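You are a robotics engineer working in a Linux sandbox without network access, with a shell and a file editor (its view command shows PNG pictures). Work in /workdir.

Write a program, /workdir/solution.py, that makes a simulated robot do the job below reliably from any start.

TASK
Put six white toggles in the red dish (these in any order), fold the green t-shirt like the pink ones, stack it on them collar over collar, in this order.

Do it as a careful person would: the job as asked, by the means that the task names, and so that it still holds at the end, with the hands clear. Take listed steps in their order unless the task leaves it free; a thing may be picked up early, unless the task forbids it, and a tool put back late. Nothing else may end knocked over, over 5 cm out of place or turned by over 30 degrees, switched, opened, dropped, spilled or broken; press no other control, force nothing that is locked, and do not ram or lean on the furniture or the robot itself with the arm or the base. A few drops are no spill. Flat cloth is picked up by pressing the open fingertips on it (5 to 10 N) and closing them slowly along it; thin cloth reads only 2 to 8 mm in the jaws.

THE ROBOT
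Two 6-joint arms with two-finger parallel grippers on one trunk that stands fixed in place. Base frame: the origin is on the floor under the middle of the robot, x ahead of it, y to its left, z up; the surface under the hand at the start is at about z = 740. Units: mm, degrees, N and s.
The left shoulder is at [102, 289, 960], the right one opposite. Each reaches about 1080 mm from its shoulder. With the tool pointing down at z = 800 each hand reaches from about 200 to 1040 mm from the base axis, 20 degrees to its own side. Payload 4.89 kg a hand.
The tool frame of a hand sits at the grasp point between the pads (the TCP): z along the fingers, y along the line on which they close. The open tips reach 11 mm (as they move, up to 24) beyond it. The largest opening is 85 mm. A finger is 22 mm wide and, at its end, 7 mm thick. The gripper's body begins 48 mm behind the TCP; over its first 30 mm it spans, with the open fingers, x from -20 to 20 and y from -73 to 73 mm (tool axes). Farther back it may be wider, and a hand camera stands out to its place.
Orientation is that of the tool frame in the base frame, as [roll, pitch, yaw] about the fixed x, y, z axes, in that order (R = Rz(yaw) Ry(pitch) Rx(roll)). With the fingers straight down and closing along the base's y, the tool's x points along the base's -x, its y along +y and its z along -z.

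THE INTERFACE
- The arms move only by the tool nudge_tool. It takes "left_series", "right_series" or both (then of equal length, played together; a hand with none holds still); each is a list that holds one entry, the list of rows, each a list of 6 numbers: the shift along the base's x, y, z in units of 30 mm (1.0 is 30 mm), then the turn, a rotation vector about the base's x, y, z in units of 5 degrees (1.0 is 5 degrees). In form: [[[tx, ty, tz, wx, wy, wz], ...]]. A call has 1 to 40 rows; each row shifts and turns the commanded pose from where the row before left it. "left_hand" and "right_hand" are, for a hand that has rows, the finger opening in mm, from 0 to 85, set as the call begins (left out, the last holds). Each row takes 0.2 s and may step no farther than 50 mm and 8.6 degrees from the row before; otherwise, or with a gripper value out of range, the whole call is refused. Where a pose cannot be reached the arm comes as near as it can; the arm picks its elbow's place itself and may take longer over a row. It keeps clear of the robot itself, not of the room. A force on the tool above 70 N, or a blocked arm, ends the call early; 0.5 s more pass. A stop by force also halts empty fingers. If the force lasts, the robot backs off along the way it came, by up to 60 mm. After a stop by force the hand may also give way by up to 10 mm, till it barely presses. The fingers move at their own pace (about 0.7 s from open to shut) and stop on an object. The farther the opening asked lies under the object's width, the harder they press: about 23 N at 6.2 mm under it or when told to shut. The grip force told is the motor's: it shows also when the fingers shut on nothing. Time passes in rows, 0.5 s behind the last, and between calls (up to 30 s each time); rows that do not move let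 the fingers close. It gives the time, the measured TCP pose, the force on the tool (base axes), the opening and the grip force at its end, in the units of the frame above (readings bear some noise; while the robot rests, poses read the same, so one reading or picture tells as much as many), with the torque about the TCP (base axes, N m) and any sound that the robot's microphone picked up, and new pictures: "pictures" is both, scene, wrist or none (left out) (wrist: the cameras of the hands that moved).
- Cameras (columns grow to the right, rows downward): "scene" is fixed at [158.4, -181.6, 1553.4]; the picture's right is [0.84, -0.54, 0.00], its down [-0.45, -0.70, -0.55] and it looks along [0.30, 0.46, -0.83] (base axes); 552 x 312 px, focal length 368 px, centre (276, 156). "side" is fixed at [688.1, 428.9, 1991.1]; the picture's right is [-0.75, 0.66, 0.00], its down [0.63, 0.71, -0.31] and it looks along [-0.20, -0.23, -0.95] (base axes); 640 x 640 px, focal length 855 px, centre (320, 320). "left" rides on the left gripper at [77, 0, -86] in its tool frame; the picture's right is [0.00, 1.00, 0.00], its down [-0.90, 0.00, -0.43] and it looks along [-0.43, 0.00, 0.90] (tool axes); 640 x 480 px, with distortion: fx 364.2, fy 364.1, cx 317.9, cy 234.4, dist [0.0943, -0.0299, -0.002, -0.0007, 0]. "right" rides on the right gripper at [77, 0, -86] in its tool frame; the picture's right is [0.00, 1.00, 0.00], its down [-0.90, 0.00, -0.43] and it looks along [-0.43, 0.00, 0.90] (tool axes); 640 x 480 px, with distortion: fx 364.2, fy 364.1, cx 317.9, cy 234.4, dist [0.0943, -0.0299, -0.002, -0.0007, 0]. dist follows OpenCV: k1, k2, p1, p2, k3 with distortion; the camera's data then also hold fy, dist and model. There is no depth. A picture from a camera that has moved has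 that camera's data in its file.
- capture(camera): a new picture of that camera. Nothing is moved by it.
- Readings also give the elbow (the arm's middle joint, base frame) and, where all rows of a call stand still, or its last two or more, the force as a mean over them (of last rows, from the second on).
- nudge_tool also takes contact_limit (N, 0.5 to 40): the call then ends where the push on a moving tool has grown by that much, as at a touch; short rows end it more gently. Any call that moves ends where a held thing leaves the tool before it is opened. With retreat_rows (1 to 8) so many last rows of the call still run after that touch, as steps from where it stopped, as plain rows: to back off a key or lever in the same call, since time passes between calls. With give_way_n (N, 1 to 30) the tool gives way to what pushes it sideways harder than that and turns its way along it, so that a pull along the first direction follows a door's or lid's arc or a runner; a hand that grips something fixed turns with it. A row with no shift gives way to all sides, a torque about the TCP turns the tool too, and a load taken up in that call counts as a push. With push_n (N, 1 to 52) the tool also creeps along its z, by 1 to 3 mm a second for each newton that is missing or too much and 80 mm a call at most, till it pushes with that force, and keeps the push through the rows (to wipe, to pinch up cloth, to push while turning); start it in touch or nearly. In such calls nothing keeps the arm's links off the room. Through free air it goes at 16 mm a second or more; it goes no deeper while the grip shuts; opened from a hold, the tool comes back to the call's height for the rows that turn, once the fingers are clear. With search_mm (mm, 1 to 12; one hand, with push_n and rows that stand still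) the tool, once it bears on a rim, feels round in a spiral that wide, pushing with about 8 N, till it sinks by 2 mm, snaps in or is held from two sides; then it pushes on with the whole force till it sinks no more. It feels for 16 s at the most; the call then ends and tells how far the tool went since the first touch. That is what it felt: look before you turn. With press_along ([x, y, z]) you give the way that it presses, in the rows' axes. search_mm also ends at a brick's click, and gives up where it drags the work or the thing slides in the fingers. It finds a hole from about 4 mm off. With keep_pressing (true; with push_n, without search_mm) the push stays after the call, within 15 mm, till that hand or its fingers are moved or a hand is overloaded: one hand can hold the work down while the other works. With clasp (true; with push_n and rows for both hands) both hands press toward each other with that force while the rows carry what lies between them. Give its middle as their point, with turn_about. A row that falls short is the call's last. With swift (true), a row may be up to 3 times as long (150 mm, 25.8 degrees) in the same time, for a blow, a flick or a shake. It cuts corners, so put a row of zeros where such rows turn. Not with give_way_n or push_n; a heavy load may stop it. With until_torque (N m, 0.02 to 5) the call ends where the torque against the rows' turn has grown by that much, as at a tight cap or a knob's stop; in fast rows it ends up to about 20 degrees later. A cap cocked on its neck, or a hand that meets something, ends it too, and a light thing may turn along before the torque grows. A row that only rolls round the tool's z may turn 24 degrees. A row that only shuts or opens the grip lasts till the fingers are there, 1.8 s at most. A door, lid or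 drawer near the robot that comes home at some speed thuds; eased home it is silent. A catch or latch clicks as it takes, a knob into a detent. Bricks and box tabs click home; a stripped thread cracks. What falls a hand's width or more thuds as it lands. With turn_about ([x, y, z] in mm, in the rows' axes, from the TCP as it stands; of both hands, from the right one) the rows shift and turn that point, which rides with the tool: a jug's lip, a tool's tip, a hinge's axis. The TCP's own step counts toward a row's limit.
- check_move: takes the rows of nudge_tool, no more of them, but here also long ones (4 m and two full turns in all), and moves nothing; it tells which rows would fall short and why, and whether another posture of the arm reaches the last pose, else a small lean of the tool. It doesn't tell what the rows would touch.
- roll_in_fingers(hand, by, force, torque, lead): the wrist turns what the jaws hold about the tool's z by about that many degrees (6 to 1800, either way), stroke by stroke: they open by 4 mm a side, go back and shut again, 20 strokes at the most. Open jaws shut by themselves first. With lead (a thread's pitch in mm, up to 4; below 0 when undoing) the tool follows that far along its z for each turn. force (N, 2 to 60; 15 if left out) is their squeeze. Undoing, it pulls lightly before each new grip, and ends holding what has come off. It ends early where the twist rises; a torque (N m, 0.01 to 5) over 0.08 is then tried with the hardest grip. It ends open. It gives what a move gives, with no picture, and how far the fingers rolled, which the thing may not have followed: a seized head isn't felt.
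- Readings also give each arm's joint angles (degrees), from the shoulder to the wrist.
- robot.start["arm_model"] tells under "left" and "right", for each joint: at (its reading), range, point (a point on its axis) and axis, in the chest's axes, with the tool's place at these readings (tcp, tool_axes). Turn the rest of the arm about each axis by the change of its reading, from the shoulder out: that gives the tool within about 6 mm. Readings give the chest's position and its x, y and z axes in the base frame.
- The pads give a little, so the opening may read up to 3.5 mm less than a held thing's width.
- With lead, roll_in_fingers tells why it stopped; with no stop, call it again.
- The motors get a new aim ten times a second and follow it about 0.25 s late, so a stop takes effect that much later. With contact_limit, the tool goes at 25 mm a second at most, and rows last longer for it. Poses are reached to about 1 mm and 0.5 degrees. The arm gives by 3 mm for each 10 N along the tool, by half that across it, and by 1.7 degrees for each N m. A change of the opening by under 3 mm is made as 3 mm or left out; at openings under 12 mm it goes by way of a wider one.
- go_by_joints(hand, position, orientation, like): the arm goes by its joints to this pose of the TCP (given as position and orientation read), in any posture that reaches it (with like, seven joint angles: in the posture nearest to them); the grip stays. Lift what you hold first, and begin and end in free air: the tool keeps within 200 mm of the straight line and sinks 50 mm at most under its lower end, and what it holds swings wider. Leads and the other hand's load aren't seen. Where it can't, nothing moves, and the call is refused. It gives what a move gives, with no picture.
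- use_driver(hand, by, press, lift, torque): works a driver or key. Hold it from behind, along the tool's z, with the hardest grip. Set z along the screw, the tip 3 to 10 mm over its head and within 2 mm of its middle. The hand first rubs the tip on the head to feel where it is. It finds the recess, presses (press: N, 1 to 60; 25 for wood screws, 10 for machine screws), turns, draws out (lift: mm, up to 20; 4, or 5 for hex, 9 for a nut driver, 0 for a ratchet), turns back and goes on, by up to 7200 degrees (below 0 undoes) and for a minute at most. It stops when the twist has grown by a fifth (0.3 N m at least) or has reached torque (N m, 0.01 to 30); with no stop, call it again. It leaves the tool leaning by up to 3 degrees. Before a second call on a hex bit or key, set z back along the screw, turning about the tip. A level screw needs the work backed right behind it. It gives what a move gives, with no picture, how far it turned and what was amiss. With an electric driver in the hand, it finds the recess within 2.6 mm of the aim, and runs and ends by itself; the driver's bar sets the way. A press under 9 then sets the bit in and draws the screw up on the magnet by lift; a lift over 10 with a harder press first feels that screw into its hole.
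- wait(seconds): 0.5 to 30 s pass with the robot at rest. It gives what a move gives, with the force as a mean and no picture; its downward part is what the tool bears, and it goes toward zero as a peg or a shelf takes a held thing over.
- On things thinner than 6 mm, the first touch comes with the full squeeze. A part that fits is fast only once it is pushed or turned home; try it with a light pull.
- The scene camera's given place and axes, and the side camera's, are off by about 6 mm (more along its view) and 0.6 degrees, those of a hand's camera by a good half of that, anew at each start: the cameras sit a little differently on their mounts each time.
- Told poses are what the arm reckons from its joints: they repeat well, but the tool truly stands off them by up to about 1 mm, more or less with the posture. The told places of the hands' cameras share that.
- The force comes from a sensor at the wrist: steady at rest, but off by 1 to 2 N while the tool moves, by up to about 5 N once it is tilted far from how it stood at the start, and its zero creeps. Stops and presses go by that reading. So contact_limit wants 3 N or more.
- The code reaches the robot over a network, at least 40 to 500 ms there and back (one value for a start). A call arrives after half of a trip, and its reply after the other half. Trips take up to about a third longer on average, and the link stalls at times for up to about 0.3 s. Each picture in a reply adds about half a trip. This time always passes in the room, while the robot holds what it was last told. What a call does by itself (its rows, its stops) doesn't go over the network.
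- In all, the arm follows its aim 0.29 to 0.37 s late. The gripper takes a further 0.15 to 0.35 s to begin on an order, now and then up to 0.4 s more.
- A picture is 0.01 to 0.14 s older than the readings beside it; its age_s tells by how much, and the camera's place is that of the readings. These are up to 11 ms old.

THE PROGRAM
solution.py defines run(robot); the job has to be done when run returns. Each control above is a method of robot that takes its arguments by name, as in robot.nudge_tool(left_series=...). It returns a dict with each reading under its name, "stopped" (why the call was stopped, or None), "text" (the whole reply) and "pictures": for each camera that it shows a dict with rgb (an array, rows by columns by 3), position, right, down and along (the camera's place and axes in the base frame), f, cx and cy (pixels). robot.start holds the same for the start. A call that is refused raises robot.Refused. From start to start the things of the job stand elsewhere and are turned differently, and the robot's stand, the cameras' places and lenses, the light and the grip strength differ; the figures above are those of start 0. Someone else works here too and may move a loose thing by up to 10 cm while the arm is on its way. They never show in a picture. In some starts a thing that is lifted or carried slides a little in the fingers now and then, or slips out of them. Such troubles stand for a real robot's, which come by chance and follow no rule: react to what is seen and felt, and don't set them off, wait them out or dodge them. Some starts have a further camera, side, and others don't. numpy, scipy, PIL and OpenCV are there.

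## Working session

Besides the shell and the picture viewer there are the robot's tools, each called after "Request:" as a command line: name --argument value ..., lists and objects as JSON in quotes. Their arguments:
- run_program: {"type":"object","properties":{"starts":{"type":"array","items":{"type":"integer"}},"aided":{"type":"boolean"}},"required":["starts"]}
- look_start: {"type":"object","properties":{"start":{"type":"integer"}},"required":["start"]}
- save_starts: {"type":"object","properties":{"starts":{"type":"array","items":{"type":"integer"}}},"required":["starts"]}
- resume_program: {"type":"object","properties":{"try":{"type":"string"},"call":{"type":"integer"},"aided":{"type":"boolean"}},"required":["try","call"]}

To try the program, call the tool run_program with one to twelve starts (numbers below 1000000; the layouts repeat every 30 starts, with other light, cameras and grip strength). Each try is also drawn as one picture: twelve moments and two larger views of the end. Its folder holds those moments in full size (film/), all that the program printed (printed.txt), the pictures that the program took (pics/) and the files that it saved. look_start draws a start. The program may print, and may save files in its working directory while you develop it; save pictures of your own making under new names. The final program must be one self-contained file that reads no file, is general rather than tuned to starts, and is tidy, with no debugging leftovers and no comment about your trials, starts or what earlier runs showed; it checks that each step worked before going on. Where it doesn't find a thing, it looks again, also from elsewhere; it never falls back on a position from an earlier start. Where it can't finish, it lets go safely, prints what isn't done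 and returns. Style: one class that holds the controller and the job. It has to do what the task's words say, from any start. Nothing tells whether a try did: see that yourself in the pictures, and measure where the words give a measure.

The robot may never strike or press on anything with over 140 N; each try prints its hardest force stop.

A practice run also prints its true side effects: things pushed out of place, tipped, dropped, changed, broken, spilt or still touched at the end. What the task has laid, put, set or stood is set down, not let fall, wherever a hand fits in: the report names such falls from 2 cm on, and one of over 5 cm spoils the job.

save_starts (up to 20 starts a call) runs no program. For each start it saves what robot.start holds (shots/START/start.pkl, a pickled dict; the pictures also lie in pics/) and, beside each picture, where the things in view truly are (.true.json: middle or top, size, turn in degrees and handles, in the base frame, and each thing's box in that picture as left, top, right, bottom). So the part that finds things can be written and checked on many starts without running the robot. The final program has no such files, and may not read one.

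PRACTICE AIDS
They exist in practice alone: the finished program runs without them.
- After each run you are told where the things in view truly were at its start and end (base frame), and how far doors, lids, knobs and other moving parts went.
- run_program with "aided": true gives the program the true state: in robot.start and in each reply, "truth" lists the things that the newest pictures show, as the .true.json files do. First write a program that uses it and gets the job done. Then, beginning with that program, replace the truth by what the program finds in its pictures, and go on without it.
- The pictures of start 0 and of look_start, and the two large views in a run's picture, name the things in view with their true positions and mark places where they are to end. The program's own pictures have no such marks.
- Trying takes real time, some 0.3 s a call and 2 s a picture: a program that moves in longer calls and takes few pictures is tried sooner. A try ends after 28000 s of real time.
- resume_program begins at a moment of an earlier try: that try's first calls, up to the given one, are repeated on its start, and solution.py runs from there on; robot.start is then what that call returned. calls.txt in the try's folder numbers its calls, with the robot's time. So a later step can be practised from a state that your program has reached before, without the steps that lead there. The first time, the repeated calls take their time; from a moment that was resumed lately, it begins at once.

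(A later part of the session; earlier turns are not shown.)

```bash
cd /workdir/dev; cat core.py; echo ------; cat devtail.py; echo -----; cat t1.py; echo ----; cat show.py; cat vis.py
```

```text
"""Puts the toggles in the dish, folds the green T-shirt and stacks it on the pink ones.

A hand's pose is [x, y, z, yaw, lean_x, lean_y]: the place of the shut fingertips (mm), the turn
about the vertical (0: the fingers close along y) and how far the fingers point along x and y
(degrees). Everything is measured with the left hand's camera.
"""
from collections import namedtuple

import cv2
import numpy as np
from scipy.optimize import least_squares
from scipy.spatial.transform import Rotation

LEFT, RIGHT = "left", "right"
TABLE = 740.0

# The robot.
DOWN = Rotation.from_euler("y", 180, degrees=True)
TIP = 24.0                  # shut fingertips beyond the TCP
WRIST = 266.0               # from the fingertips back to the wrist's centre
CAMERA = np.array([77.0, 0.0, -86.0 - TIP])
REACH = 895.0               # of an upright hand, from its arm's first axis
FINGER_MARKS = np.array([[-11.0, -44.2, 11.0], [-11.0, 44.2, 11.0], [8.6, 48.0, 11.0]])
PARK = (420.0, -330.0, 1000.0, 0.0, 0.0, 0.0)

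# Hue (degrees) and saturation (0 to 255) ranges.
COLOURS = {
    "green": ((85, 185), (45, 255)),
    "pink": ((-50, 8), (65, 150)),
    "red": ((-15, 12), (160, 255)),
    "table": ((32, 62), (95, 255)),
    "white": ((-90, 270), (0, 55)),
}

# The things.
TOGGLES = 6
TOGGLE_HEIGHT = 18.0
DISH_FLOOR, DISH_RIM = TABLE + 4, TABLE + 35
PILE_TOP = TABLE + 40

Box = namedtuple("Box", "centre angle length width")


class Trouble(Exception):
    """A step did not work."""


def unit(angle):
    return np.array([np.cos(np.radians(angle)), np.sin(np.radians(angle))])


def wrap(angle, period=360.0, about=0.0):
    """The angle that equals this one, give or take periods, and lies nearest to `about`."""
    return about + (angle - about + period / 2) % period - period / 2


def pose(xy, z, yaw=0.0, lean=(0.0, 0.0)):
    return np.array([xy[0], xy[1], z, yaw, lean[0], lean[1]], float)


def shifted(p, xy=(0.0, 0.0), z=0.0):
    return p + pose(xy, z)


def attitude(p):
    lean = Rotation.from_rotvec([p[5], -p[4], 0], degrees=True)
    return lean * Rotation.from_euler("z", p[3], degrees=True) * DOWN


class Job:
    def __init__(self, robot):
        self.robot = robot
        self.reading = robot.start
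        self.axes = {h: np.array(robot.start["arm_model"][h]["point"][0][:2]) for h in (LEFT, RIGHT)}
        self.camera_shift = np.zeros(3)
        self.edge = None
        self.shirt = None
        self.dish = None
        self.pile = None

    # ------------------------------------------------------------------ moving

    def where(self, hand):
        turn = Rotation.from_euler("xyz", self.reading[hand + "_orientation"], degrees=True)
        fingers = turn.apply([0, 0, 1])
        lean = np.degrees(fingers[:2] / np.sinc(np.arccos(min(-fingers[2], 1)) / np.pi))
        p = pose((0, 0), 0, 0, lean)
        p[3] = (attitude(p).inv() * turn).as_rotvec(degrees=True)[2] * -1
        p[:3] = np.array(self.reading[hand + "_position"]) + TIP * fingers
        return p

    def width(self, hand):
        return self.reading[hand + "_width"]

    def send(self, rows, opening=None, **options):
        """Plays rows, given per hand; returns why they were stopped, or None."""
        for first in range(0, len(next(iter(rows.values()))), 40):
            call = {hand + "_series": [r[first:first + 40]] for hand, r in rows.items()}
            if opening is not None:
                call.update({hand + "_hand": float(opening) for hand in rows})
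            self.reading = self.robot.nudge_tool(**call, **options)
            if self.reading["stopped"]:
                return self.reading["stopped"]
        return None

    def move(self, paths, opening=None, step=45.0, turn=8.0, may_stop=False, **options):
        """Moves the hands in step with each other through their lists of poses."""
        tracks = {hand: [self.where(hand)] for hand in paths}
        for goals in zip(*paths.values()):
            legs = [np.asarray(goal) - track[-1] for goal, track in zip(goals, tracks.values())]
            count = max(max(np.linalg.norm(leg[:3]) / step,
                            np.hypot(leg[3], np.linalg.norm(leg[4:])) / turn) for leg in legs)
            count = max(1, int(np.ceil(count)))
            for leg, track in zip(legs, tracks.values()):
                track.extend([track[-1] + leg * (i + 1) / count for i in range(count)])
        rows = {}
        for hand, track in tracks.items():
            turns = Rotation.concatenate([attitude(p) for p in track])
            tcp = np.array(track)[:, :3] - turns.apply([0, 0, TIP])
            spins = (turns[1:] * turns[:-1].inv()).as_rotvec(degrees=True)
            rows[hand] = np.hstack([np.diff(tcp, axis=0) / 30, spins / 5]).tolist()
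        stopped = self.send(rows, opening, **options)
        if stopped and not (may_stop or "contact_limit" in options):
            raise Trouble(stopped)
        return stopped

    def go(self, *path, **options):
        return self.move({LEFT: path}, **options)

    def hold(self, hands, opening=None, rows=1, **options):
        return self.send({hand: [[0.0] * 6] * rows for hand in hands}, opening, **options)

    def travel(self, goals, height, opening=None):
        """Goes to poses by way of straight up, across at no less than a height, and down."""
        paths = {}
        for hand, goal in goals.items():
            up, over = self.where(hand), np.array(goal, float)
            up[2], over[2] = max(up[2], height), max(over[2], height)
            across = [up + (over - up) * f for f in (0, 0.25, 0.5, 0.75, 1)]
            paths[hand] = [self.off_wall(p) if hand == LEFT else p for p in across] + [goal]
        self.move(paths, opening)

    def forearm(self, p):
        """Where the left forearm ends with the hand at a pose."""
        fingers = attitude(p).apply([0, 0, 1])
        wrist = p[:3] - WRIST * fingers
        out = wrist[:2] - self.axes[LEFT]
        pan = np.arctan2(out[1], out[0]) + np.arcsin(min(133.3 / np.linalg.norm(out), 1))
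        side = np.array([-np.sin(pan), np.cos(pan), 0])
        back = np.cross(side, fingers)
        return wrist + 99.7 * back / np.linalg.norm(back) + 127 * side

    def off_wall(self, p):
        """The pose, leaning as far as keeps the left forearm off the wall and off its shoulder."""
        p = np.array(p, float)
        for _ in range(90):
            end = self.forearm(p)
            if self.edge is not None and end[1] > self.edge - 75:
                p[5] += 1
            elif np.linalg.norm(end - [*self.axes[LEFT], 960]) < 175:
                p[4] -= 1
            else:
                break
        return p

    def press(self, hands, force):
        """Lowers hands that stand just over cloth until they press on it."""
        for _ in range(5):
            self.hold(hands, rows=3, push_n=force)
            if all(self.reading[h + "_contact_force"][2] > 0.6 * force for h in hands):
                return
        raise Trouble("the fingers found nothing to press on")

    def pinch(self, goals, opening, force=6.0):
        """Pinches up cloth at poses; tells whether every hand has some."""
        self.travel(goals, TABLE + 90, opening)
        self.press(goals, force)
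        self.hold(goals, 0, rows=3, push_n=force)
        return self.holding(goals)

    def holding(self, hands):
        return all(self.width(hand) > 1.0 for hand in hands)

    # ------------------------------------------------------------------ seeing

    def snap(self):
        picture = dict(self.robot.capture(camera=LEFT)["pictures"][LEFT])
        picture["position"] = picture["position"] + attitude(self.where(LEFT)).apply(self.camera_shift)
        return picture

    def look(self, xy, height, yaw=0.0, back=13.0):
        """A picture from a height over a point of the table, with the right hand parked."""
        p = pose((0, 0), 0, yaw, -back * unit(yaw))
        p[:3] = np.array([*xy, TABLE + height]) - attitude(p).apply(CAMERA)
        goals = {LEFT: self.off_wall(p)}
        if np.linalg.norm(self.where(RIGHT)[:3] - PARK[:3]) > 20:
            goals[RIGHT] = np.array(PARK)
        self.travel(goals, TABLE + 110, 85)
        return self.snap()

    @staticmethod
    def rays(picture, pixels):
        lens = np.array([[picture["f"], 0, picture["cx"]],
                         [0, picture.get("fy", picture["f"]), picture["cy"]], [0, 0, 1]])
        flat = cv2.undistortPoints(np.asarray(pixels, float).reshape(-1, 1, 2), lens,
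                                   np.asarray(picture.get("dist", np.zeros(5)), float))[:, 0]
        return flat[:, :1] * picture["right"] + flat[:, 1:] * picture["down"] + picture["along"]

    def on_level(self, picture, pixels, z):
        rays = self.rays(picture, pixels)
        depth = (z - picture["position"][2]) / np.minimum(rays[:, 2:], -0.05)
        return (picture["position"] + rays * depth)[:, :2]

    @staticmethod
    def mask(picture, colour):
        hsv = cv2.cvtColor(cv2.GaussianBlur(picture["rgb"], (0, 0), 0.9), cv2.COLOR_RGB2HSV_FULL)
        hue, saturation, value = wrap(hsv[..., 0] * 360.0 / 256, 360, 90), hsv[..., 1], hsv[..., 2]
        hues, saturations = COLOURS[colour]
        floor = 0.9 * np.median(value) if colour == "white" else 35
        found = ((hue >= hues[0]) & (hue <= hues[1]) & (value > floor)
                 & (saturation >= saturations[0]) & (saturation <= saturations[1]))
        return cv2.morphologyEx(found.astype(np.uint8), cv2.MORPH_OPEN, np.ones((3, 3)))

    def outlines(self, picture, colour, z, least):
        """The outlines, on a level, of the patches of a colour with a least area; largest first."""
        contours, _ = cv2.findContours(self.mask(picture, colour), cv2.RETR_EXTERNAL, cv2.CHAIN_APPROX_NONE)
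        found = [self.on_level(picture, c, z) for c in contours if len(c) > 15]
        return sorted((o for o in found if self.area(o) > least), key=self.area, reverse=True)

    @staticmethod
    def area(outline):
        return cv2.contourArea(outline.astype(np.float32))

    @staticmethod
    def box(outline, about=0.0):
        """The box round an outline along its straight edges; its angle is the one near `about`."""
        lag = max(3, len(outline) // 40)
        chords = np.roll(outline, lag, axis=0) - outline
        lengths, angles = np.linalg.norm(chords, axis=1), np.degrees(np.arctan2(chords[:, 1], chords[:, 0]))
        trials = about + np.arange(-45, 45, 0.25)
        votes = np.exp(-0.5 * (wrap(angles[None] - trials[:, None], 90) / 7) ** 2) @ lengths
        angle = trials[np.argmax(votes)]
        axes = np.array([unit(angle), unit(angle + 90)])
        low, high = np.percentile(outline @ axes.T, [2, 98], axis=0)
        return Box((low + high) / 2 @ axes, angle, *(high - low))

    def calibrate(self, picture):
        """Corrects the hand camera's place by where the open fingertips show in its picture."""
        rgb = cv2.GaussianBlur(picture["rgb"], (0, 0), 0.8).astype(int)
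        dark = (np.ptp(rgb, axis=2) < 26) & (rgb.max(axis=2) < 125)
        dark = cv2.morphologyEx(dark.astype(np.uint8), cv2.MORPH_OPEN, np.ones((5, 5)))
        inner, tops = [], []
        for first, pick in ((130, np.max), (390, np.min)):
            count, labels, stats, _ = cv2.connectedComponentsWithStats(dark[260:390, first:first + 120])
            if count < 2:
                return False
            rows, columns = np.nonzero(labels == 1 + np.argmax(stats[1:, cv2.CC_STAT_AREA]))
            inner.append((pick(columns) + first, rows.min() + 295))
            tops.append(rows.min() + 260)
        if min(tops) <= 262 or abs(tops[0] - tops[1]) > 8:
            return False
        turn = attitude(self.where(LEFT))
        rays = turn.inv().apply(self.rays(picture, inner + [(inner[1][0] + 25, np.mean(tops))]))
        axes = turn.inv().apply([picture["right"], picture["down"], picture["along"]])

        def misses(shift):
            marks, seen = (FINGER_MARKS - CAMERA - [0, 0, TIP] - shift) @ axes.T, rays @ axes.T
            off = marks[:, :2] / marks[:, 2:] - seen[:, :2] / seen[:, 2:]
            return off[0, 0], off[1, 0], off[2, 1]

        shift = least_squares(misses, np.zeros(3)).x
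        if np.linalg.norm(shift) > 18:
            return False
        self.camera_shift = shift
        return True

    def find(self, colour, z, least, views):
        """The largest outline of a colour, and the picture, from the first view that shows it."""
        for view in views:
            picture = self.look(*view)
            found = self.outlines(picture, colour, z, least)
            if found:
                return found[0], picture
        raise Trouble(f"nothing {colour} was found")

    def survey(self):
        """Finds the shirt, the wall behind the table's left edge, the dish and the pile."""
        seen = [o for p in self.robot.start["pictures"].values() for o in self.outlines(p, "green", TABLE, 15000)]
        guesses = [self.box(max(seen, key=self.area)).centre] if seen else []
        guesses += [self.where(LEFT)[:2] + offset for offset in ((0, -250), (150, -350), (-50, -450))]
        outline, picture = self.find("green", TABLE, 30000, [(g, 520) for g in guesses])
        self.shirt = self.box(outline)
        for offset in ((0, 0), (-100, -60), (60, -100)):
            if self.calibrate(picture):
                break
            picture = self.look(self.shirt.centre + offset, 300)
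        for offset in ((70, 250), (150, 280), (0, 280)):
            picture = self.look(self.shirt.centre + offset, 520, -90, 25)
            tables = self.outlines(picture, "table", TABLE, 5000)
            if tables:
                self.edge = np.percentile(np.vstack(tables)[:, 1], 97)
            for name, colour, z in (("dish", "red", DISH_RIM), ("pile", "pink", PILE_TOP - 10)):
                found = [self.box(o) for o in self.outlines(picture, colour, z, 8000)]
                found = [b for b in found if max(b.length, b.width) < 260 and abs(b.centre[1] - self.shirt.centre[1]) < 600]
                if found and getattr(self, name) is None:
                    setattr(self, name, found[0])
            if self.edge and self.dish and self.pile:
                return
        raise Trouble("the dish, the pile or the table's edge was not found")

    # ------------------------------------------------------------------ toggles

    def toggles(self, picture):
        """The centre and the direction of every toggle that the picture shows outside the dish."""
        found = []
        for outline in self.outlines(picture, "white", TABLE + 12, 450):
            moments = cv2.moments(outline.astype(np.float32))
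            angle = np.degrees(np.arctan2(2 * moments["mu11"], moments["mu20"] - moments["mu02"])) / 2
            axes = np.array([unit(angle), unit(angle + 90)])
            low, high = (outline @ axes.T).min(axis=0), (outline @ axes.T).max(axis=0)
            centre, (length, width) = (low + high) / 2 @ axes, high - low
            if 33 < length < 62 and 14 < width < 42 and not self.in_dish(centre) and centre[1] < self.edge:
                found.append((centre, angle))
        return found

    def in_dish(self, xy):
        off = xy - self.dish.centre
        return (abs(off @ unit(self.dish.angle)) < self.dish.length / 2
                and abs(off @ unit(self.dish.angle + 90)) < self.dish.width / 2)

    def see_dish(self):
        """Measures the dish; returns the points inside it that toggles cover."""
        centre = self.dish.centre
        for height in (300, 480):
            outline, picture = self.find("red", DISH_RIM, 3000, [(centre, height, -90), (centre - (0, 100), 560, -90, 25)])
            dish = self.box(cv2.convexHull(outline.astype(np.float32))[:, 0] if False else outline)
            if dish.length < dish.width:
                dish = Box(dish.centre, wrap(dish.angle + 90, 180), dish.width, dish.length)
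            moved, centre = np.linalg.norm(dish.centre - centre), dish.centre
            self.dish = dish
            if moved < 25:
                break
        rows, columns = np.nonzero(self.mask(picture, "white"))
        white = self.on_level(picture, np.c_[columns, rows], DISH_FLOOR + 12) if len(rows) else np.zeros((0, 2))
        return np.array([p for p in white[::3] if self.in_dish(p)]).reshape(-1, 2)

    def free_place(self, covered):
        """The hand's pose at the first of six places in the dish that is free."""
        along, across = unit(self.dish.angle), unit(self.dish.angle + 90)
        places = [self.dish.centre + a * along + b * across for a in (-40, 40, 0) for b in (-25, 25)]
        taken = [np.sum((abs((covered - p) @ along) < 15) & (abs((covered - p) @ across) < 20)) for p in places]
        place = places[int(np.argmin(np.maximum(taken, 40)))]
        return self.off_wall(pose(place, DISH_FLOOR + 2, wrap(self.dish.angle + 90, 180, 20)))

    def pick_toggle(self, centre, angle):
        for _ in range(3):
            above = pose(centre, TABLE + 70, wrap(angle, 180, 10))
            self.travel({LEFT: self.off_wall(above)}, TABLE + 70, 52)
            near = sorted(self.toggles(self.snap()), key=lambda t: np.linalg.norm(t[0] - centre))
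            if not near:
                return False
            off = np.linalg.norm(near[0][0] - centre)
            centre, angle = near[0]
            if off < 12:
                break
        grip = self.off_wall(pose(centre, TABLE + 5, wrap(angle, 180, above[3])))
        self.go(shifted(grip, z=28))
        if self.go(grip, step=5, contact_limit=6):
            self.go(shifted(self.where(LEFT), z=60))
            return False
        self.hold([LEFT], 0)
        return 12 < self.width(LEFT) < 50

    def place_toggle(self, place):
        carry = DISH_RIM + 12
        start = self.where(LEFT)
        sink = 22 * np.sin(np.radians(np.linalg.norm(place[4:])))
        up, over = shifted(start, z=carry - start[2]), shifted(place, z=carry + sink - place[2])
        up_path = [self.off_wall(up + (over - up) * f) for f in np.linspace(0, 1, 6)]
        if self.go(*up_path, may_stop=True) or self.width(LEFT) < 12:
            return False
        self.go(shifted(place, z=sink), step=5, contact_limit=4)
        self.hold([LEFT], self.width(LEFT) + 7)
        here = self.where(LEFT)
        here[:3] -= attitude(here).apply([0, 0, 55])
        self.go(here)
        return True

    def clear_toggles(self):
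        for _ in range(TOGGLES + 8):
            loose = self.toggles(self.look(self.shirt.centre, 520))
            if not loose:
                return
            place = self.free_place(self.see_dish())
            if self.pick_toggle(*max(loose, key=lambda t: t[0][0] + t[0][1])):
                self.place_toggle(place)
        raise Trouble("not all toggles are in the dish")

    # ------------------------------------------------------------------ folding

    def see_shirt(self, height=520, z=TABLE + 3, about=0.0):
        views = [(self.shirt.centre, height), (self.shirt.centre - (40, 0), height + 100)]
        outline, _ = self.find("green", z, 12000, views)
        self.shirt = self.box(outline, about)
        return outline

    SLEEVE_BITE, HEM_BITE, SIDE_OPEN = 24.0, 22.0, 34.0
    SWEEP = {-1: (17, 15), 1: (21, 15)}

    def fold_side(self, side, body, half, drag=0.0):
        """Folds a side (-1 right, 1 left) in: the left hand takes the cuff, the right one the hem."""
        outline = self.see_shirt()
        yaw = self.shirt.angle
        up, out = unit(yaw), side * unit(yaw + 90)
        u, v = outline @ up, outline @ out
        hem, seam = np.percentile(u, 2), np.percentile(v[u < u.min() + 100], 85)
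        cuff = np.argsort(v)[-4:]
        line = seam - body + half + 6
        points = {LEFT: (u[cuff].mean() + 2, v[cuff].mean() - self.SLEEVE_BITE), RIGHT: (hem + 14, seam - self.HEM_BITE)}
        goals = {h: pose(a * up + (b + self.SIDE_OPEN / 2) * out, TABLE + 6, yaw) for h, (a, b) in points.items()}
        if not self.pinch(goals, self.SIDE_OPEN):
            raise Trouble("the side was not caught")
        self.note('side pinch')
        paths = {}
        for (hand, (a, b)), end in zip(points.items(), self.SWEEP[side]):
            radius, start = b - line, shifted(goals[hand], drag * out)
            paths[hand] = [shifted(start, (np.cos(t) - 1) * radius * out, 0.85 * radius * np.sin(t) + (end - 4) * t / np.pi)
                           for t in np.linspace(0, np.pi, 21)]
        self.move(paths, step=15 if drag else 25)
        self.hold(paths, 24)
        self.note('side open')
        self.move({h: [shifted(p[-1], -reach * out)] for (h, p), reach in zip(paths.items(), (55, 40))}, step=8)

    COLLAR_BITE, COLLAR_OPEN, COLLAR_END, COLLAR_IN = 34.0, 44.0, 26.0, 20.0

    def fold_half(self, length):
        """Lays the collar half on the hem half, with a hand at each shoulder."""
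        outline = self.see_shirt(z=TABLE + 6)
        yaw = self.shirt.angle
        up, across = unit(yaw), unit(yaw + 90)
        u, v = outline @ up, (outline - self.shirt.centre) @ across
        hem, top = np.percentile(u, 2), u.max()
        goals, paths = {}, {}
        for hand, side in ((LEFT, 1), (RIGHT, -1)):
            at = np.percentile(side * v[u > top - 80], 85) - self.COLLAR_IN
            shoulder = u[abs(side * v - at) < 4].max()
            held = shoulder - self.COLLAR_BITE
            xy = (held + self.COLLAR_OPEN / 2) * up + (self.shirt.centre @ across + side * at) * across
            goals[hand] = pose(xy, TABLE + 12, yaw - 90 * side)
            radius = (held - hem - (top - held) + 18) / 2
            paths[hand] = [shifted(goals[hand], (np.cos(t) - 1) * radius * up, 0.75 * radius * np.sin(t) + (self.COLLAR_END - 10) * t / np.pi - 6)
                           for t in np.linspace(0, np.pi, 27)[1:]]
        if not self.pinch(goals, self.COLLAR_OPEN):
            raise Trouble("the shoulders were not caught")
        self.note('half pinch')
        self.move({h: p[:13] for h, p in paths.items()}); self.note('half mid')
        self.move({h: p[13:] for h, p in paths.items()})
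        self.hold(paths, 24)
        self.note('half open')
        self.move({h: [shifted(p[-1], -50 * up)] for h, p in paths.items()}, step=8)
        self.shirt = Box(self.shirt.centre - up * self.shirt.length / 4, yaw, length, self.shirt.width)

    def note(self, tag):
        pass

    def do(self):
        self.survey()
        self.clear_toggles()
        self.see_shirt()
        outline = self.see_shirt()
        up, across = unit(self.shirt.angle), unit(self.shirt.angle + 90)
        low = outline[outline @ up < (outline @ up).min() + 100] @ across
        body = np.diff(np.percentile(low, [15, 85]))[0] / 2
        shoulder = self.shirt.centre + up * self.shirt.length / 2 - across * 70 - self.axes[RIGHT]
        drag = np.clip(shoulder[1] - np.sqrt(REACH ** 2 - shoulder[0] ** 2), 0, 100)
        self.fold_side(-1, body, 89, drag)
        self.fold_side(1, body, 89)
        self.fold_half(195)
        self.see_shirt(330, TABLE + 12)
------

_LOG = open('log.txt', 'w')
def say(*a):
    print(*[np.round(x, 1).tolist() if isinstance(x, (np.ndarray, float, np.floating)) else x for x in a], file=_LOG, flush=True)
def bx(b): return None if b is None else [np.round(b.centre,1).tolist()]+[round(float(x),1) for x in b[1:]]
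class DevJob(Job):
    calls = 0
    def send(self, rows, opening=None, **options):
        r = super().send(rows, opening, **options)
        t = self.reading
        say(' ', t['clock'], len(next(iter(rows.values()))), opening, options or '', *[x for h in rows for x in (h[0], self.where(h), 'F', t[h+'_contact_force'], 'w', t[h+'_width'], t[h+'_gripper_force'])], (r or '')[:110])
        return r
    def note(self, tag):
        say('NOTE', tag); self.robot.capture(camera='left')
    def see_shirt(self, *a, **k):
        o = super().see_shirt(*a, **k); say('SHIRT', bx(self.shirt), 'area', round(self.area(o))); return o
    def see_dish(self):
        o = super().see_dish(); say('DISH', bx(self.dish), len(o)); return o
    def survey(self):
        super().survey(); say('SURVEY', self.camera_shift, self.edge, bx(self.shirt), bx(self.dish), bx(self.pile))
    def toggles(self, p):
        t = super().toggles(p); say('TOG', [(np.round(c).tolist(), round(a)) for c, a in t]); return t
-----
def run(robot):
    j = DevJob(robot)
    try: j.do()
    except Trouble as e: say('TROUBLE', e); print(e)
----
import sys, glob, os
from vis import *
# usage: show.py run cols scale [filter] ; side pictures are rectified
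run=sorted(glob.glob(f'/workdir/runs/{int(sys.argv[1]):03d}_*'))[0]
cols=int(sys.argv[2]); sc=float(sys.argv[3]); flt=sys.argv[4].split(',') if len(sys.argv)>4 and sys.argv[4]!='all' else None
box=[float(v) for v in sys.argv[5].split(',')] if len(sys.argv)>5 else [180,820,-220,600]
ims=[]
for f in sorted(glob.glob(run+'/pics/*.png'),key=lambda f:int(os.path.basename(f).split('_')[0])):
    b=os.path.basename(f)[:-4]
    if b.startswith('000'): continue
    if flt and not any(k in b for k in flt): continue
    c=load(f)
    if 'side' in b: im=ortho(c,*box,742,(box[3]-box[2])/640/sc)
    else: im=cv2.resize(c['rgb'][:,:,::-1],None,fx=sc,fy=sc,interpolation=cv2.INTER_AREA)
    im=np.ascontiguousarray(im); cv2.putText(im,b,(25,30),0,.6,(0,255,255),2); ims.append(im)
sheet(ims,cols,'/tmp/m1.png'); print(len(ims))
import numpy as np, cv2, json, pickle, glob
def load(png):
    c = json.load(open(png[:-4]+'.json')); c = {k:(np.array(v) if isinstance(v,list) else v) for k,v in c.items()}
    c['rgb'] = cv2.imread(png)[:,:,::-1].copy(); return c
def project(c, P):
    d = np.asarray(P,float) - c['position']
    z = d @ c['along']; zz=np.where(z>1,z,np.nan); x = d @ c['right']/zz; y = d @ c['down']/zz
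    if 'dist' in c:
        k1,k2,p1,p2,k3 = c['dist']; r2 = x*x+y*y
        r2=np.where(r2<1.8,r2,np.nan)
        g = 1+k1*r2+k2*r2*r2+k3*r2**3
        x, y = x*g+2*p1*x*y+p2*(r2+2*x*x), y*g+p1*(r2+2*y*y)+2*p2*x*y
    return np.stack([c['f']*x+c['cx'], c.get('fy',c['f'])*y+c['cy']], -1)
def ray(c, uv):
    uv=np.asarray(uv,float).reshape(-1,1,2)
    K=np.array([[c['f'],0,c['cx']],[0,c.get('fy',c['f']),c['cy']],[0,0,1]])
    n=cv2.undistortPoints(uv,K,np.array(c.get('dist',np.zeros(5)),float)).reshape(-1,2)
    return n[:,:1]*c['right']+n[:,1:]*c['down']+c['along']
def hit(c, uv, z):
    d=ray(c,uv); return c['position']+d*((z-c['position'][2])/d[:,2:3])
def ortho(c, x0, x1, y0, y1, z=742, res=1.0, grid=50):
    """image: up = +x, left = +y"""
    X, Y = np.meshgrid(np.arange(x1, x0, -res), np.arange(y1, y0, -res), indexing='ij')
    uv = np.nan_to_num(project(c, np.stack([X, Y, np.full_like(X, z,dtype=float)], -1)),nan=-9).astype(np.float32)
    im = cv2.remap(c['rgb'][:,:,::-1].copy(), uv[...,0], uv[...,1], cv2.INTER_CUBIC)
    if grid:
        for x in range(int(np.ceil(x0/grid))*grid, int(x1), grid):
            cv2.putText(im, str(x), (0,int((x1-x)/res)+3), 0, .35, (255,255,255))
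            for y in range(int(np.ceil(y0/grid))*grid, int(y1), grid):
                cv2.circle(im, (int((y1-y)/res), int((x1-x)/res)), 1, (255,255,255), -1)
        for y in range(int(np.ceil(y0/grid))*grid, int(y1), grid):
            cv2.putText(im, str(y), (int((y1-y)/res)-10,10), 0, .35, (255,255,255))
    return im
def sheet(ims, cols, out):
    h=max(i.shape[0] for i in ims); w=max(i.shape[1] for i in ims)
    ims=[cv2.copyMakeBorder(i,0,h-i.shape[0],0,w-i.shape[1],0) for i in ims]
    while len(ims)%cols: ims.append(ims[0]*0)
    cv2.imwrite(out,np.vstack([np.hstack(ims[r:r+cols]) for r in range(0,len(ims),cols)]))
```

Request:
run_program --starts '[0,14]'

```text
start 0: the program ran to its end; ended at 233 s after 118 calls; force stops 0; side effects: ws tee is still touched; picture: runs/010_start0/film.png
truly, at the start (base frame, mm): white toggle middle [515.0, 110.0, 752.0], turned -160.0 degrees; red dish middle [621.0, 434.0, 757.0], turned -89.0 degrees; white toggle middle [445.0, 40.0, 752.0], turned -50.0 degrees; white toggle middle [309.0, 50.0, 752.0], turned -131.0 degrees; white toggle middle [301.0, 175.0, 752.0], turned -87.0 degrees; white toggle middle [464.0, 182.0, 752.0], turned -108.0 degrees; white toggle middle [385.0, 115.0, 752.0], turned -10.0 degrees; green t-shirt middle [445.0, 110.0, 742.0], its own corners (two of the hem, then the upper outer ends) [[240.0, -41.0, 742.0], [240.0, 261.0, 743.0], [546.0, 340.0, 743.0], [546.0, -120.0, 743.0]], the middle of its top edge [625.0, 110.0, 742.0], 100% lying open; folded pink t-shirt middle [353.0, 443.0, 770.0], turned -82.0 degrees; folded pink t-shirt middle [348.0, 439.0, 750.0], turned -84.0 degrees; brown mailer left lid wing middle [530.0, -290.0, 741.0],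 turned to 0.0 degrees (shut 90.0, open 0.0); brown mailer left inner wall middle [355.0, -201.0, 741.0], turned to 0.0 degrees (shut 90.0, open 0.0); brown mailer left back ear middle [442.0, -280.0, 741.0], turned to 0.0 degrees (shut 90.0, open 0.0); brown mailer left wall top middle [355.0, -235.0, 741.0], turned to 0.0 degrees (shut 90.0, open 0.0); brown mailer left outer wall middle [355.0, -270.0, 741.0], turned to -0.0 degrees (shut 90.0, open 0.0); brown mailer lid middle [529.0, -390.0, 741.0], turned to -0.0 degrees (shut 90.0, open 0.0)
truly, at the end (base frame, mm): white toggle middle [594.0, 473.0, 753.0], turned -96.0 degrees; red dish middle [620.0, 432.0, 757.0], turned -89.0 degrees; white toggle middle [642.0, 474.0, 753.0], turned -90.0 degrees; white toggle middle [597.0, 385.0, 753.0], turned -89.0 degrees; white toggle middle [648.0, 389.0, 753.0], turned -96.0 degrees; white toggle middle [593.0, 432.0, 753.0], turned -87.0 degrees; white toggle middle [644.0, 434.0, 753.0], turned -100.0 degrees; green t-shirt middle [461.0, 123.0, 747.0], its own corners (two of the hem, then the upper outer ends) [[261.0, 80.0, 758.0], [266.0, 167.0, 756.0], [567.0, 102.0, 755.0], [554.0, 165.0, 752.0]], the middle of its top edge [620.0, 112.0, 751.0], 56% lying open; folded pink t-shirt middle [348.0, 439.0, 750.0], turned -84.0 degrees; folded pink t-shirt middle [353.0, 443.0, 770.0], turned -82.0 degrees; brown mailer left lid wing middle [530.0, -290.0, 741.0], turned to 0.0 degrees (shut 90.0, open 0.0); brown mailer left inner wall middle [355.0, -201.0, 741.0], turned to 0.0 degrees (shut 90.0, open 0.0); brown mailer left back ear middle [442.0, -280.0, 741.0], turned to 0.0 degrees (shut 90.0, open 0.0); brown mailer left wall top middle [355.0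, -235.0, 741.0], turned to 0.0 degrees (shut 90.0, open 0.0); brown mailer left outer wall middle [355.0, -270.0, 741.0], turned to -0.0 degrees (shut 90.0, open 0.0)
truly, parts that move: brown mailer left lid wing turns from 90 (shut) to 0 (open) degrees: 0 at the start, 0 to 0 on the way, 0 at the end; brown mailer left inner wall turns from 90 (shut) to 0 (open) degrees: 0 at the start, 0 to 0 on the way, 0 at the end; brown mailer left back ear turns from 90 (shut) to 0 (open) degrees: 0 at the start, 0 to 0 on the way, 0 at the end; brown mailer left wall top turns from 90 (shut) to 0 (open) degrees: 0 at the start, 0 to 0 on the way, 0 at the end; brown mailer left outer wall turns from 90 (shut) to 0 (open) degrees: -0 at the start, -0 to -0 on the way, -0 at the end; brown mailer lid turns from 90 (shut) to 0 (open) degrees: -0 at the start, -0 to -0 on the way, -0 at the end; brown mailer back wall turns from 90 (shut) to 0 (open) degrees: -0 at the start, -0 to -0 on the way, -0 at the end; brown mailer left front ear turns from 90 (shut) to 0 (open) degrees: -0 at the start, -0 to -0 on the way, -0 at the end
the shoulders were not caught

start 14: the program ran to its end; ended at 275 s after 124 calls; force stops 0; side effects: none; picture: runs/010_start14/film.png
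truly, at the start (base frame, mm): white toggle middle [598.0, 183.0, 752.0], turned -106.0 degrees; red dish middle [744.0, 500.0, 757.0], turned -180.0 degrees; white toggle middle [574.0, -74.0, 749.0], turned -158.0 degrees; white toggle middle [455.0, 180.0, 752.0], turned -70.0 degrees; white toggle middle [591.0, 37.0, 752.0], turned -48.0 degrees; white toggle middle [665.0, 110.0, 752.0], turned -160.0 degrees; white toggle middle [541.0, 111.0, 752.0], turned -4.0 degrees; green t-shirt middle [595.0, 110.0, 742.0], its own corners (two of the hem, then the upper outer ends) [[390.0, -41.0, 742.0], [390.0, 260.0, 743.0], [696.0, 340.0, 743.0], [696.0, -120.0, 743.0]], the middle of its top edge [775.0, 110.0, 742.0], 100% lying open; folded pink t-shirt middle [507.0, 444.0, 770.0], turned -84.0 degrees; folded pink t-shirt middle [503.0, 439.0, 750.0], turned -87.0 degrees; brown mailer left inner wall middle [505.0, -201.0, 741.0], turned to 0.0 degrees (shut 90.0, open 0.0); brown mailer left back ear middle [592.0, -280.0, 741.0], turned to 0.0 degrees (shut 90.0, open 0.0); brown mailer left wall top middle [505.0, -235.0, 741.0], turned to 0.0 degrees (shut 90.0, open 0.0); brown mailer left lid wing middle [680.0, -290.0, 741.0], turned to 0.0 degrees (shut 90.0, open 0.0); brown mailer left outer wall middle [505.0, -270.0, 741.0], turned to -0.0 degrees (shut 90.0, open 0.0); brown mailer back wall middle [593.0, -390.0, 741.0], turned to -0.0 degrees (shut 90.0, open 0.0)
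truly, at the end (base frame, mm): white toggle middle [700.0, 473.0, 753.0], turned -3.0 degrees; red dish middle [744.0, 500.0, 757.0], turned -180.0 degrees; white toggle middle [702.0, 527.0, 753.0], turned -4.0 degrees; white toggle middle [787.0, 474.0, 753.0], turned 1.0 degrees; white toggle middle [785.0, 527.0, 753.0], turned 1.0 degrees; white toggle middle [744.0, 474.0, 753.0], turned -1.0 degrees; white toggle middle [744.0, 529.0, 753.0], turned 1.0 degrees; green t-shirt middle [502.0, 117.0, 752.0], its own corners (two of the hem, then the upper outer ends) [[403.0, 67.0, 758.0], [408.0, 147.0, 750.0], [471.0, 91.0, 746.0], [489.0, 153.0, 760.0]], the middle of its top edge [416.0, 111.0, 746.0], 30% lying open; brown mailer left front ear middle [418.0, -280.0, 741.0], turned to -0.0 degrees (shut 90.0, open 0.0); brown mailer front wall middle [417.0, -390.0, 741.0], turned to 0.0 degrees (shut 90.0, open 0.0); brown mailer left outer wall middle [505.0, -270.0, 741.0], turned to -0.0 degrees (shut 90.0, open 0.0); brown mailer middle [505.0, -390.0, 741.0], turned -90.0 degrees; brown mailer left wall top middle [505.0, -235.0, 741.0], turned to 0.0 degrees (shut 90.0, open 0.0); brown mailer left inner wall middle [505.0, -201.0, 741.0], turned to 0.0 degrees (shut 90.0, open 0.0); brown mailer right front ear middle [418.0, -500.0, 741.0], turned to -0.0 degrees (shut 90.0, open 0.0); brown mailer left back ear middle [592.0, -280.0, 741.0], turned to 0.0 degrees (shut 90.0, open 0.0)
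truly, parts that move: brown mailer left inner wall turns from 90 (shut) to 0 (open) degrees: 0 at the start, 0 to 0 on the way, 0 at the end; brown mailer left back ear turns from 90 (shut) to 0 (open) degrees: 0 at the start, 0 to 0 on the way, 0 at the end; brown mailer left wall top turns from 90 (shut) to 0 (open) degrees: 0 at the start, 0 to 0 on the way, 0 at the end; brown mailer left lid wing turns from 90 (shut) to 0 (open) degrees: 0 at the start, 0 to 0 on the way, 0 at the end; brown mailer left outer wall turns from 90 (shut) to 0 (open) degrees: -0 at the start, -0 to -0 on the way, -0 at the end; brown mailer back wall turns from 90 (shut) to 0 (open) degrees: -0 at the start, -0 to -0 on the way, -0 at the end; brown mailer left front ear turns from 90 (shut) to 0 (open) degrees: -0 at the start, -0 to -0 on the way, -0 at the end; brown mailer front wall turns from 90 (shut) to 0 (open) degrees: 0 at the start, 0 to 0 on the way, 0 at the end
```

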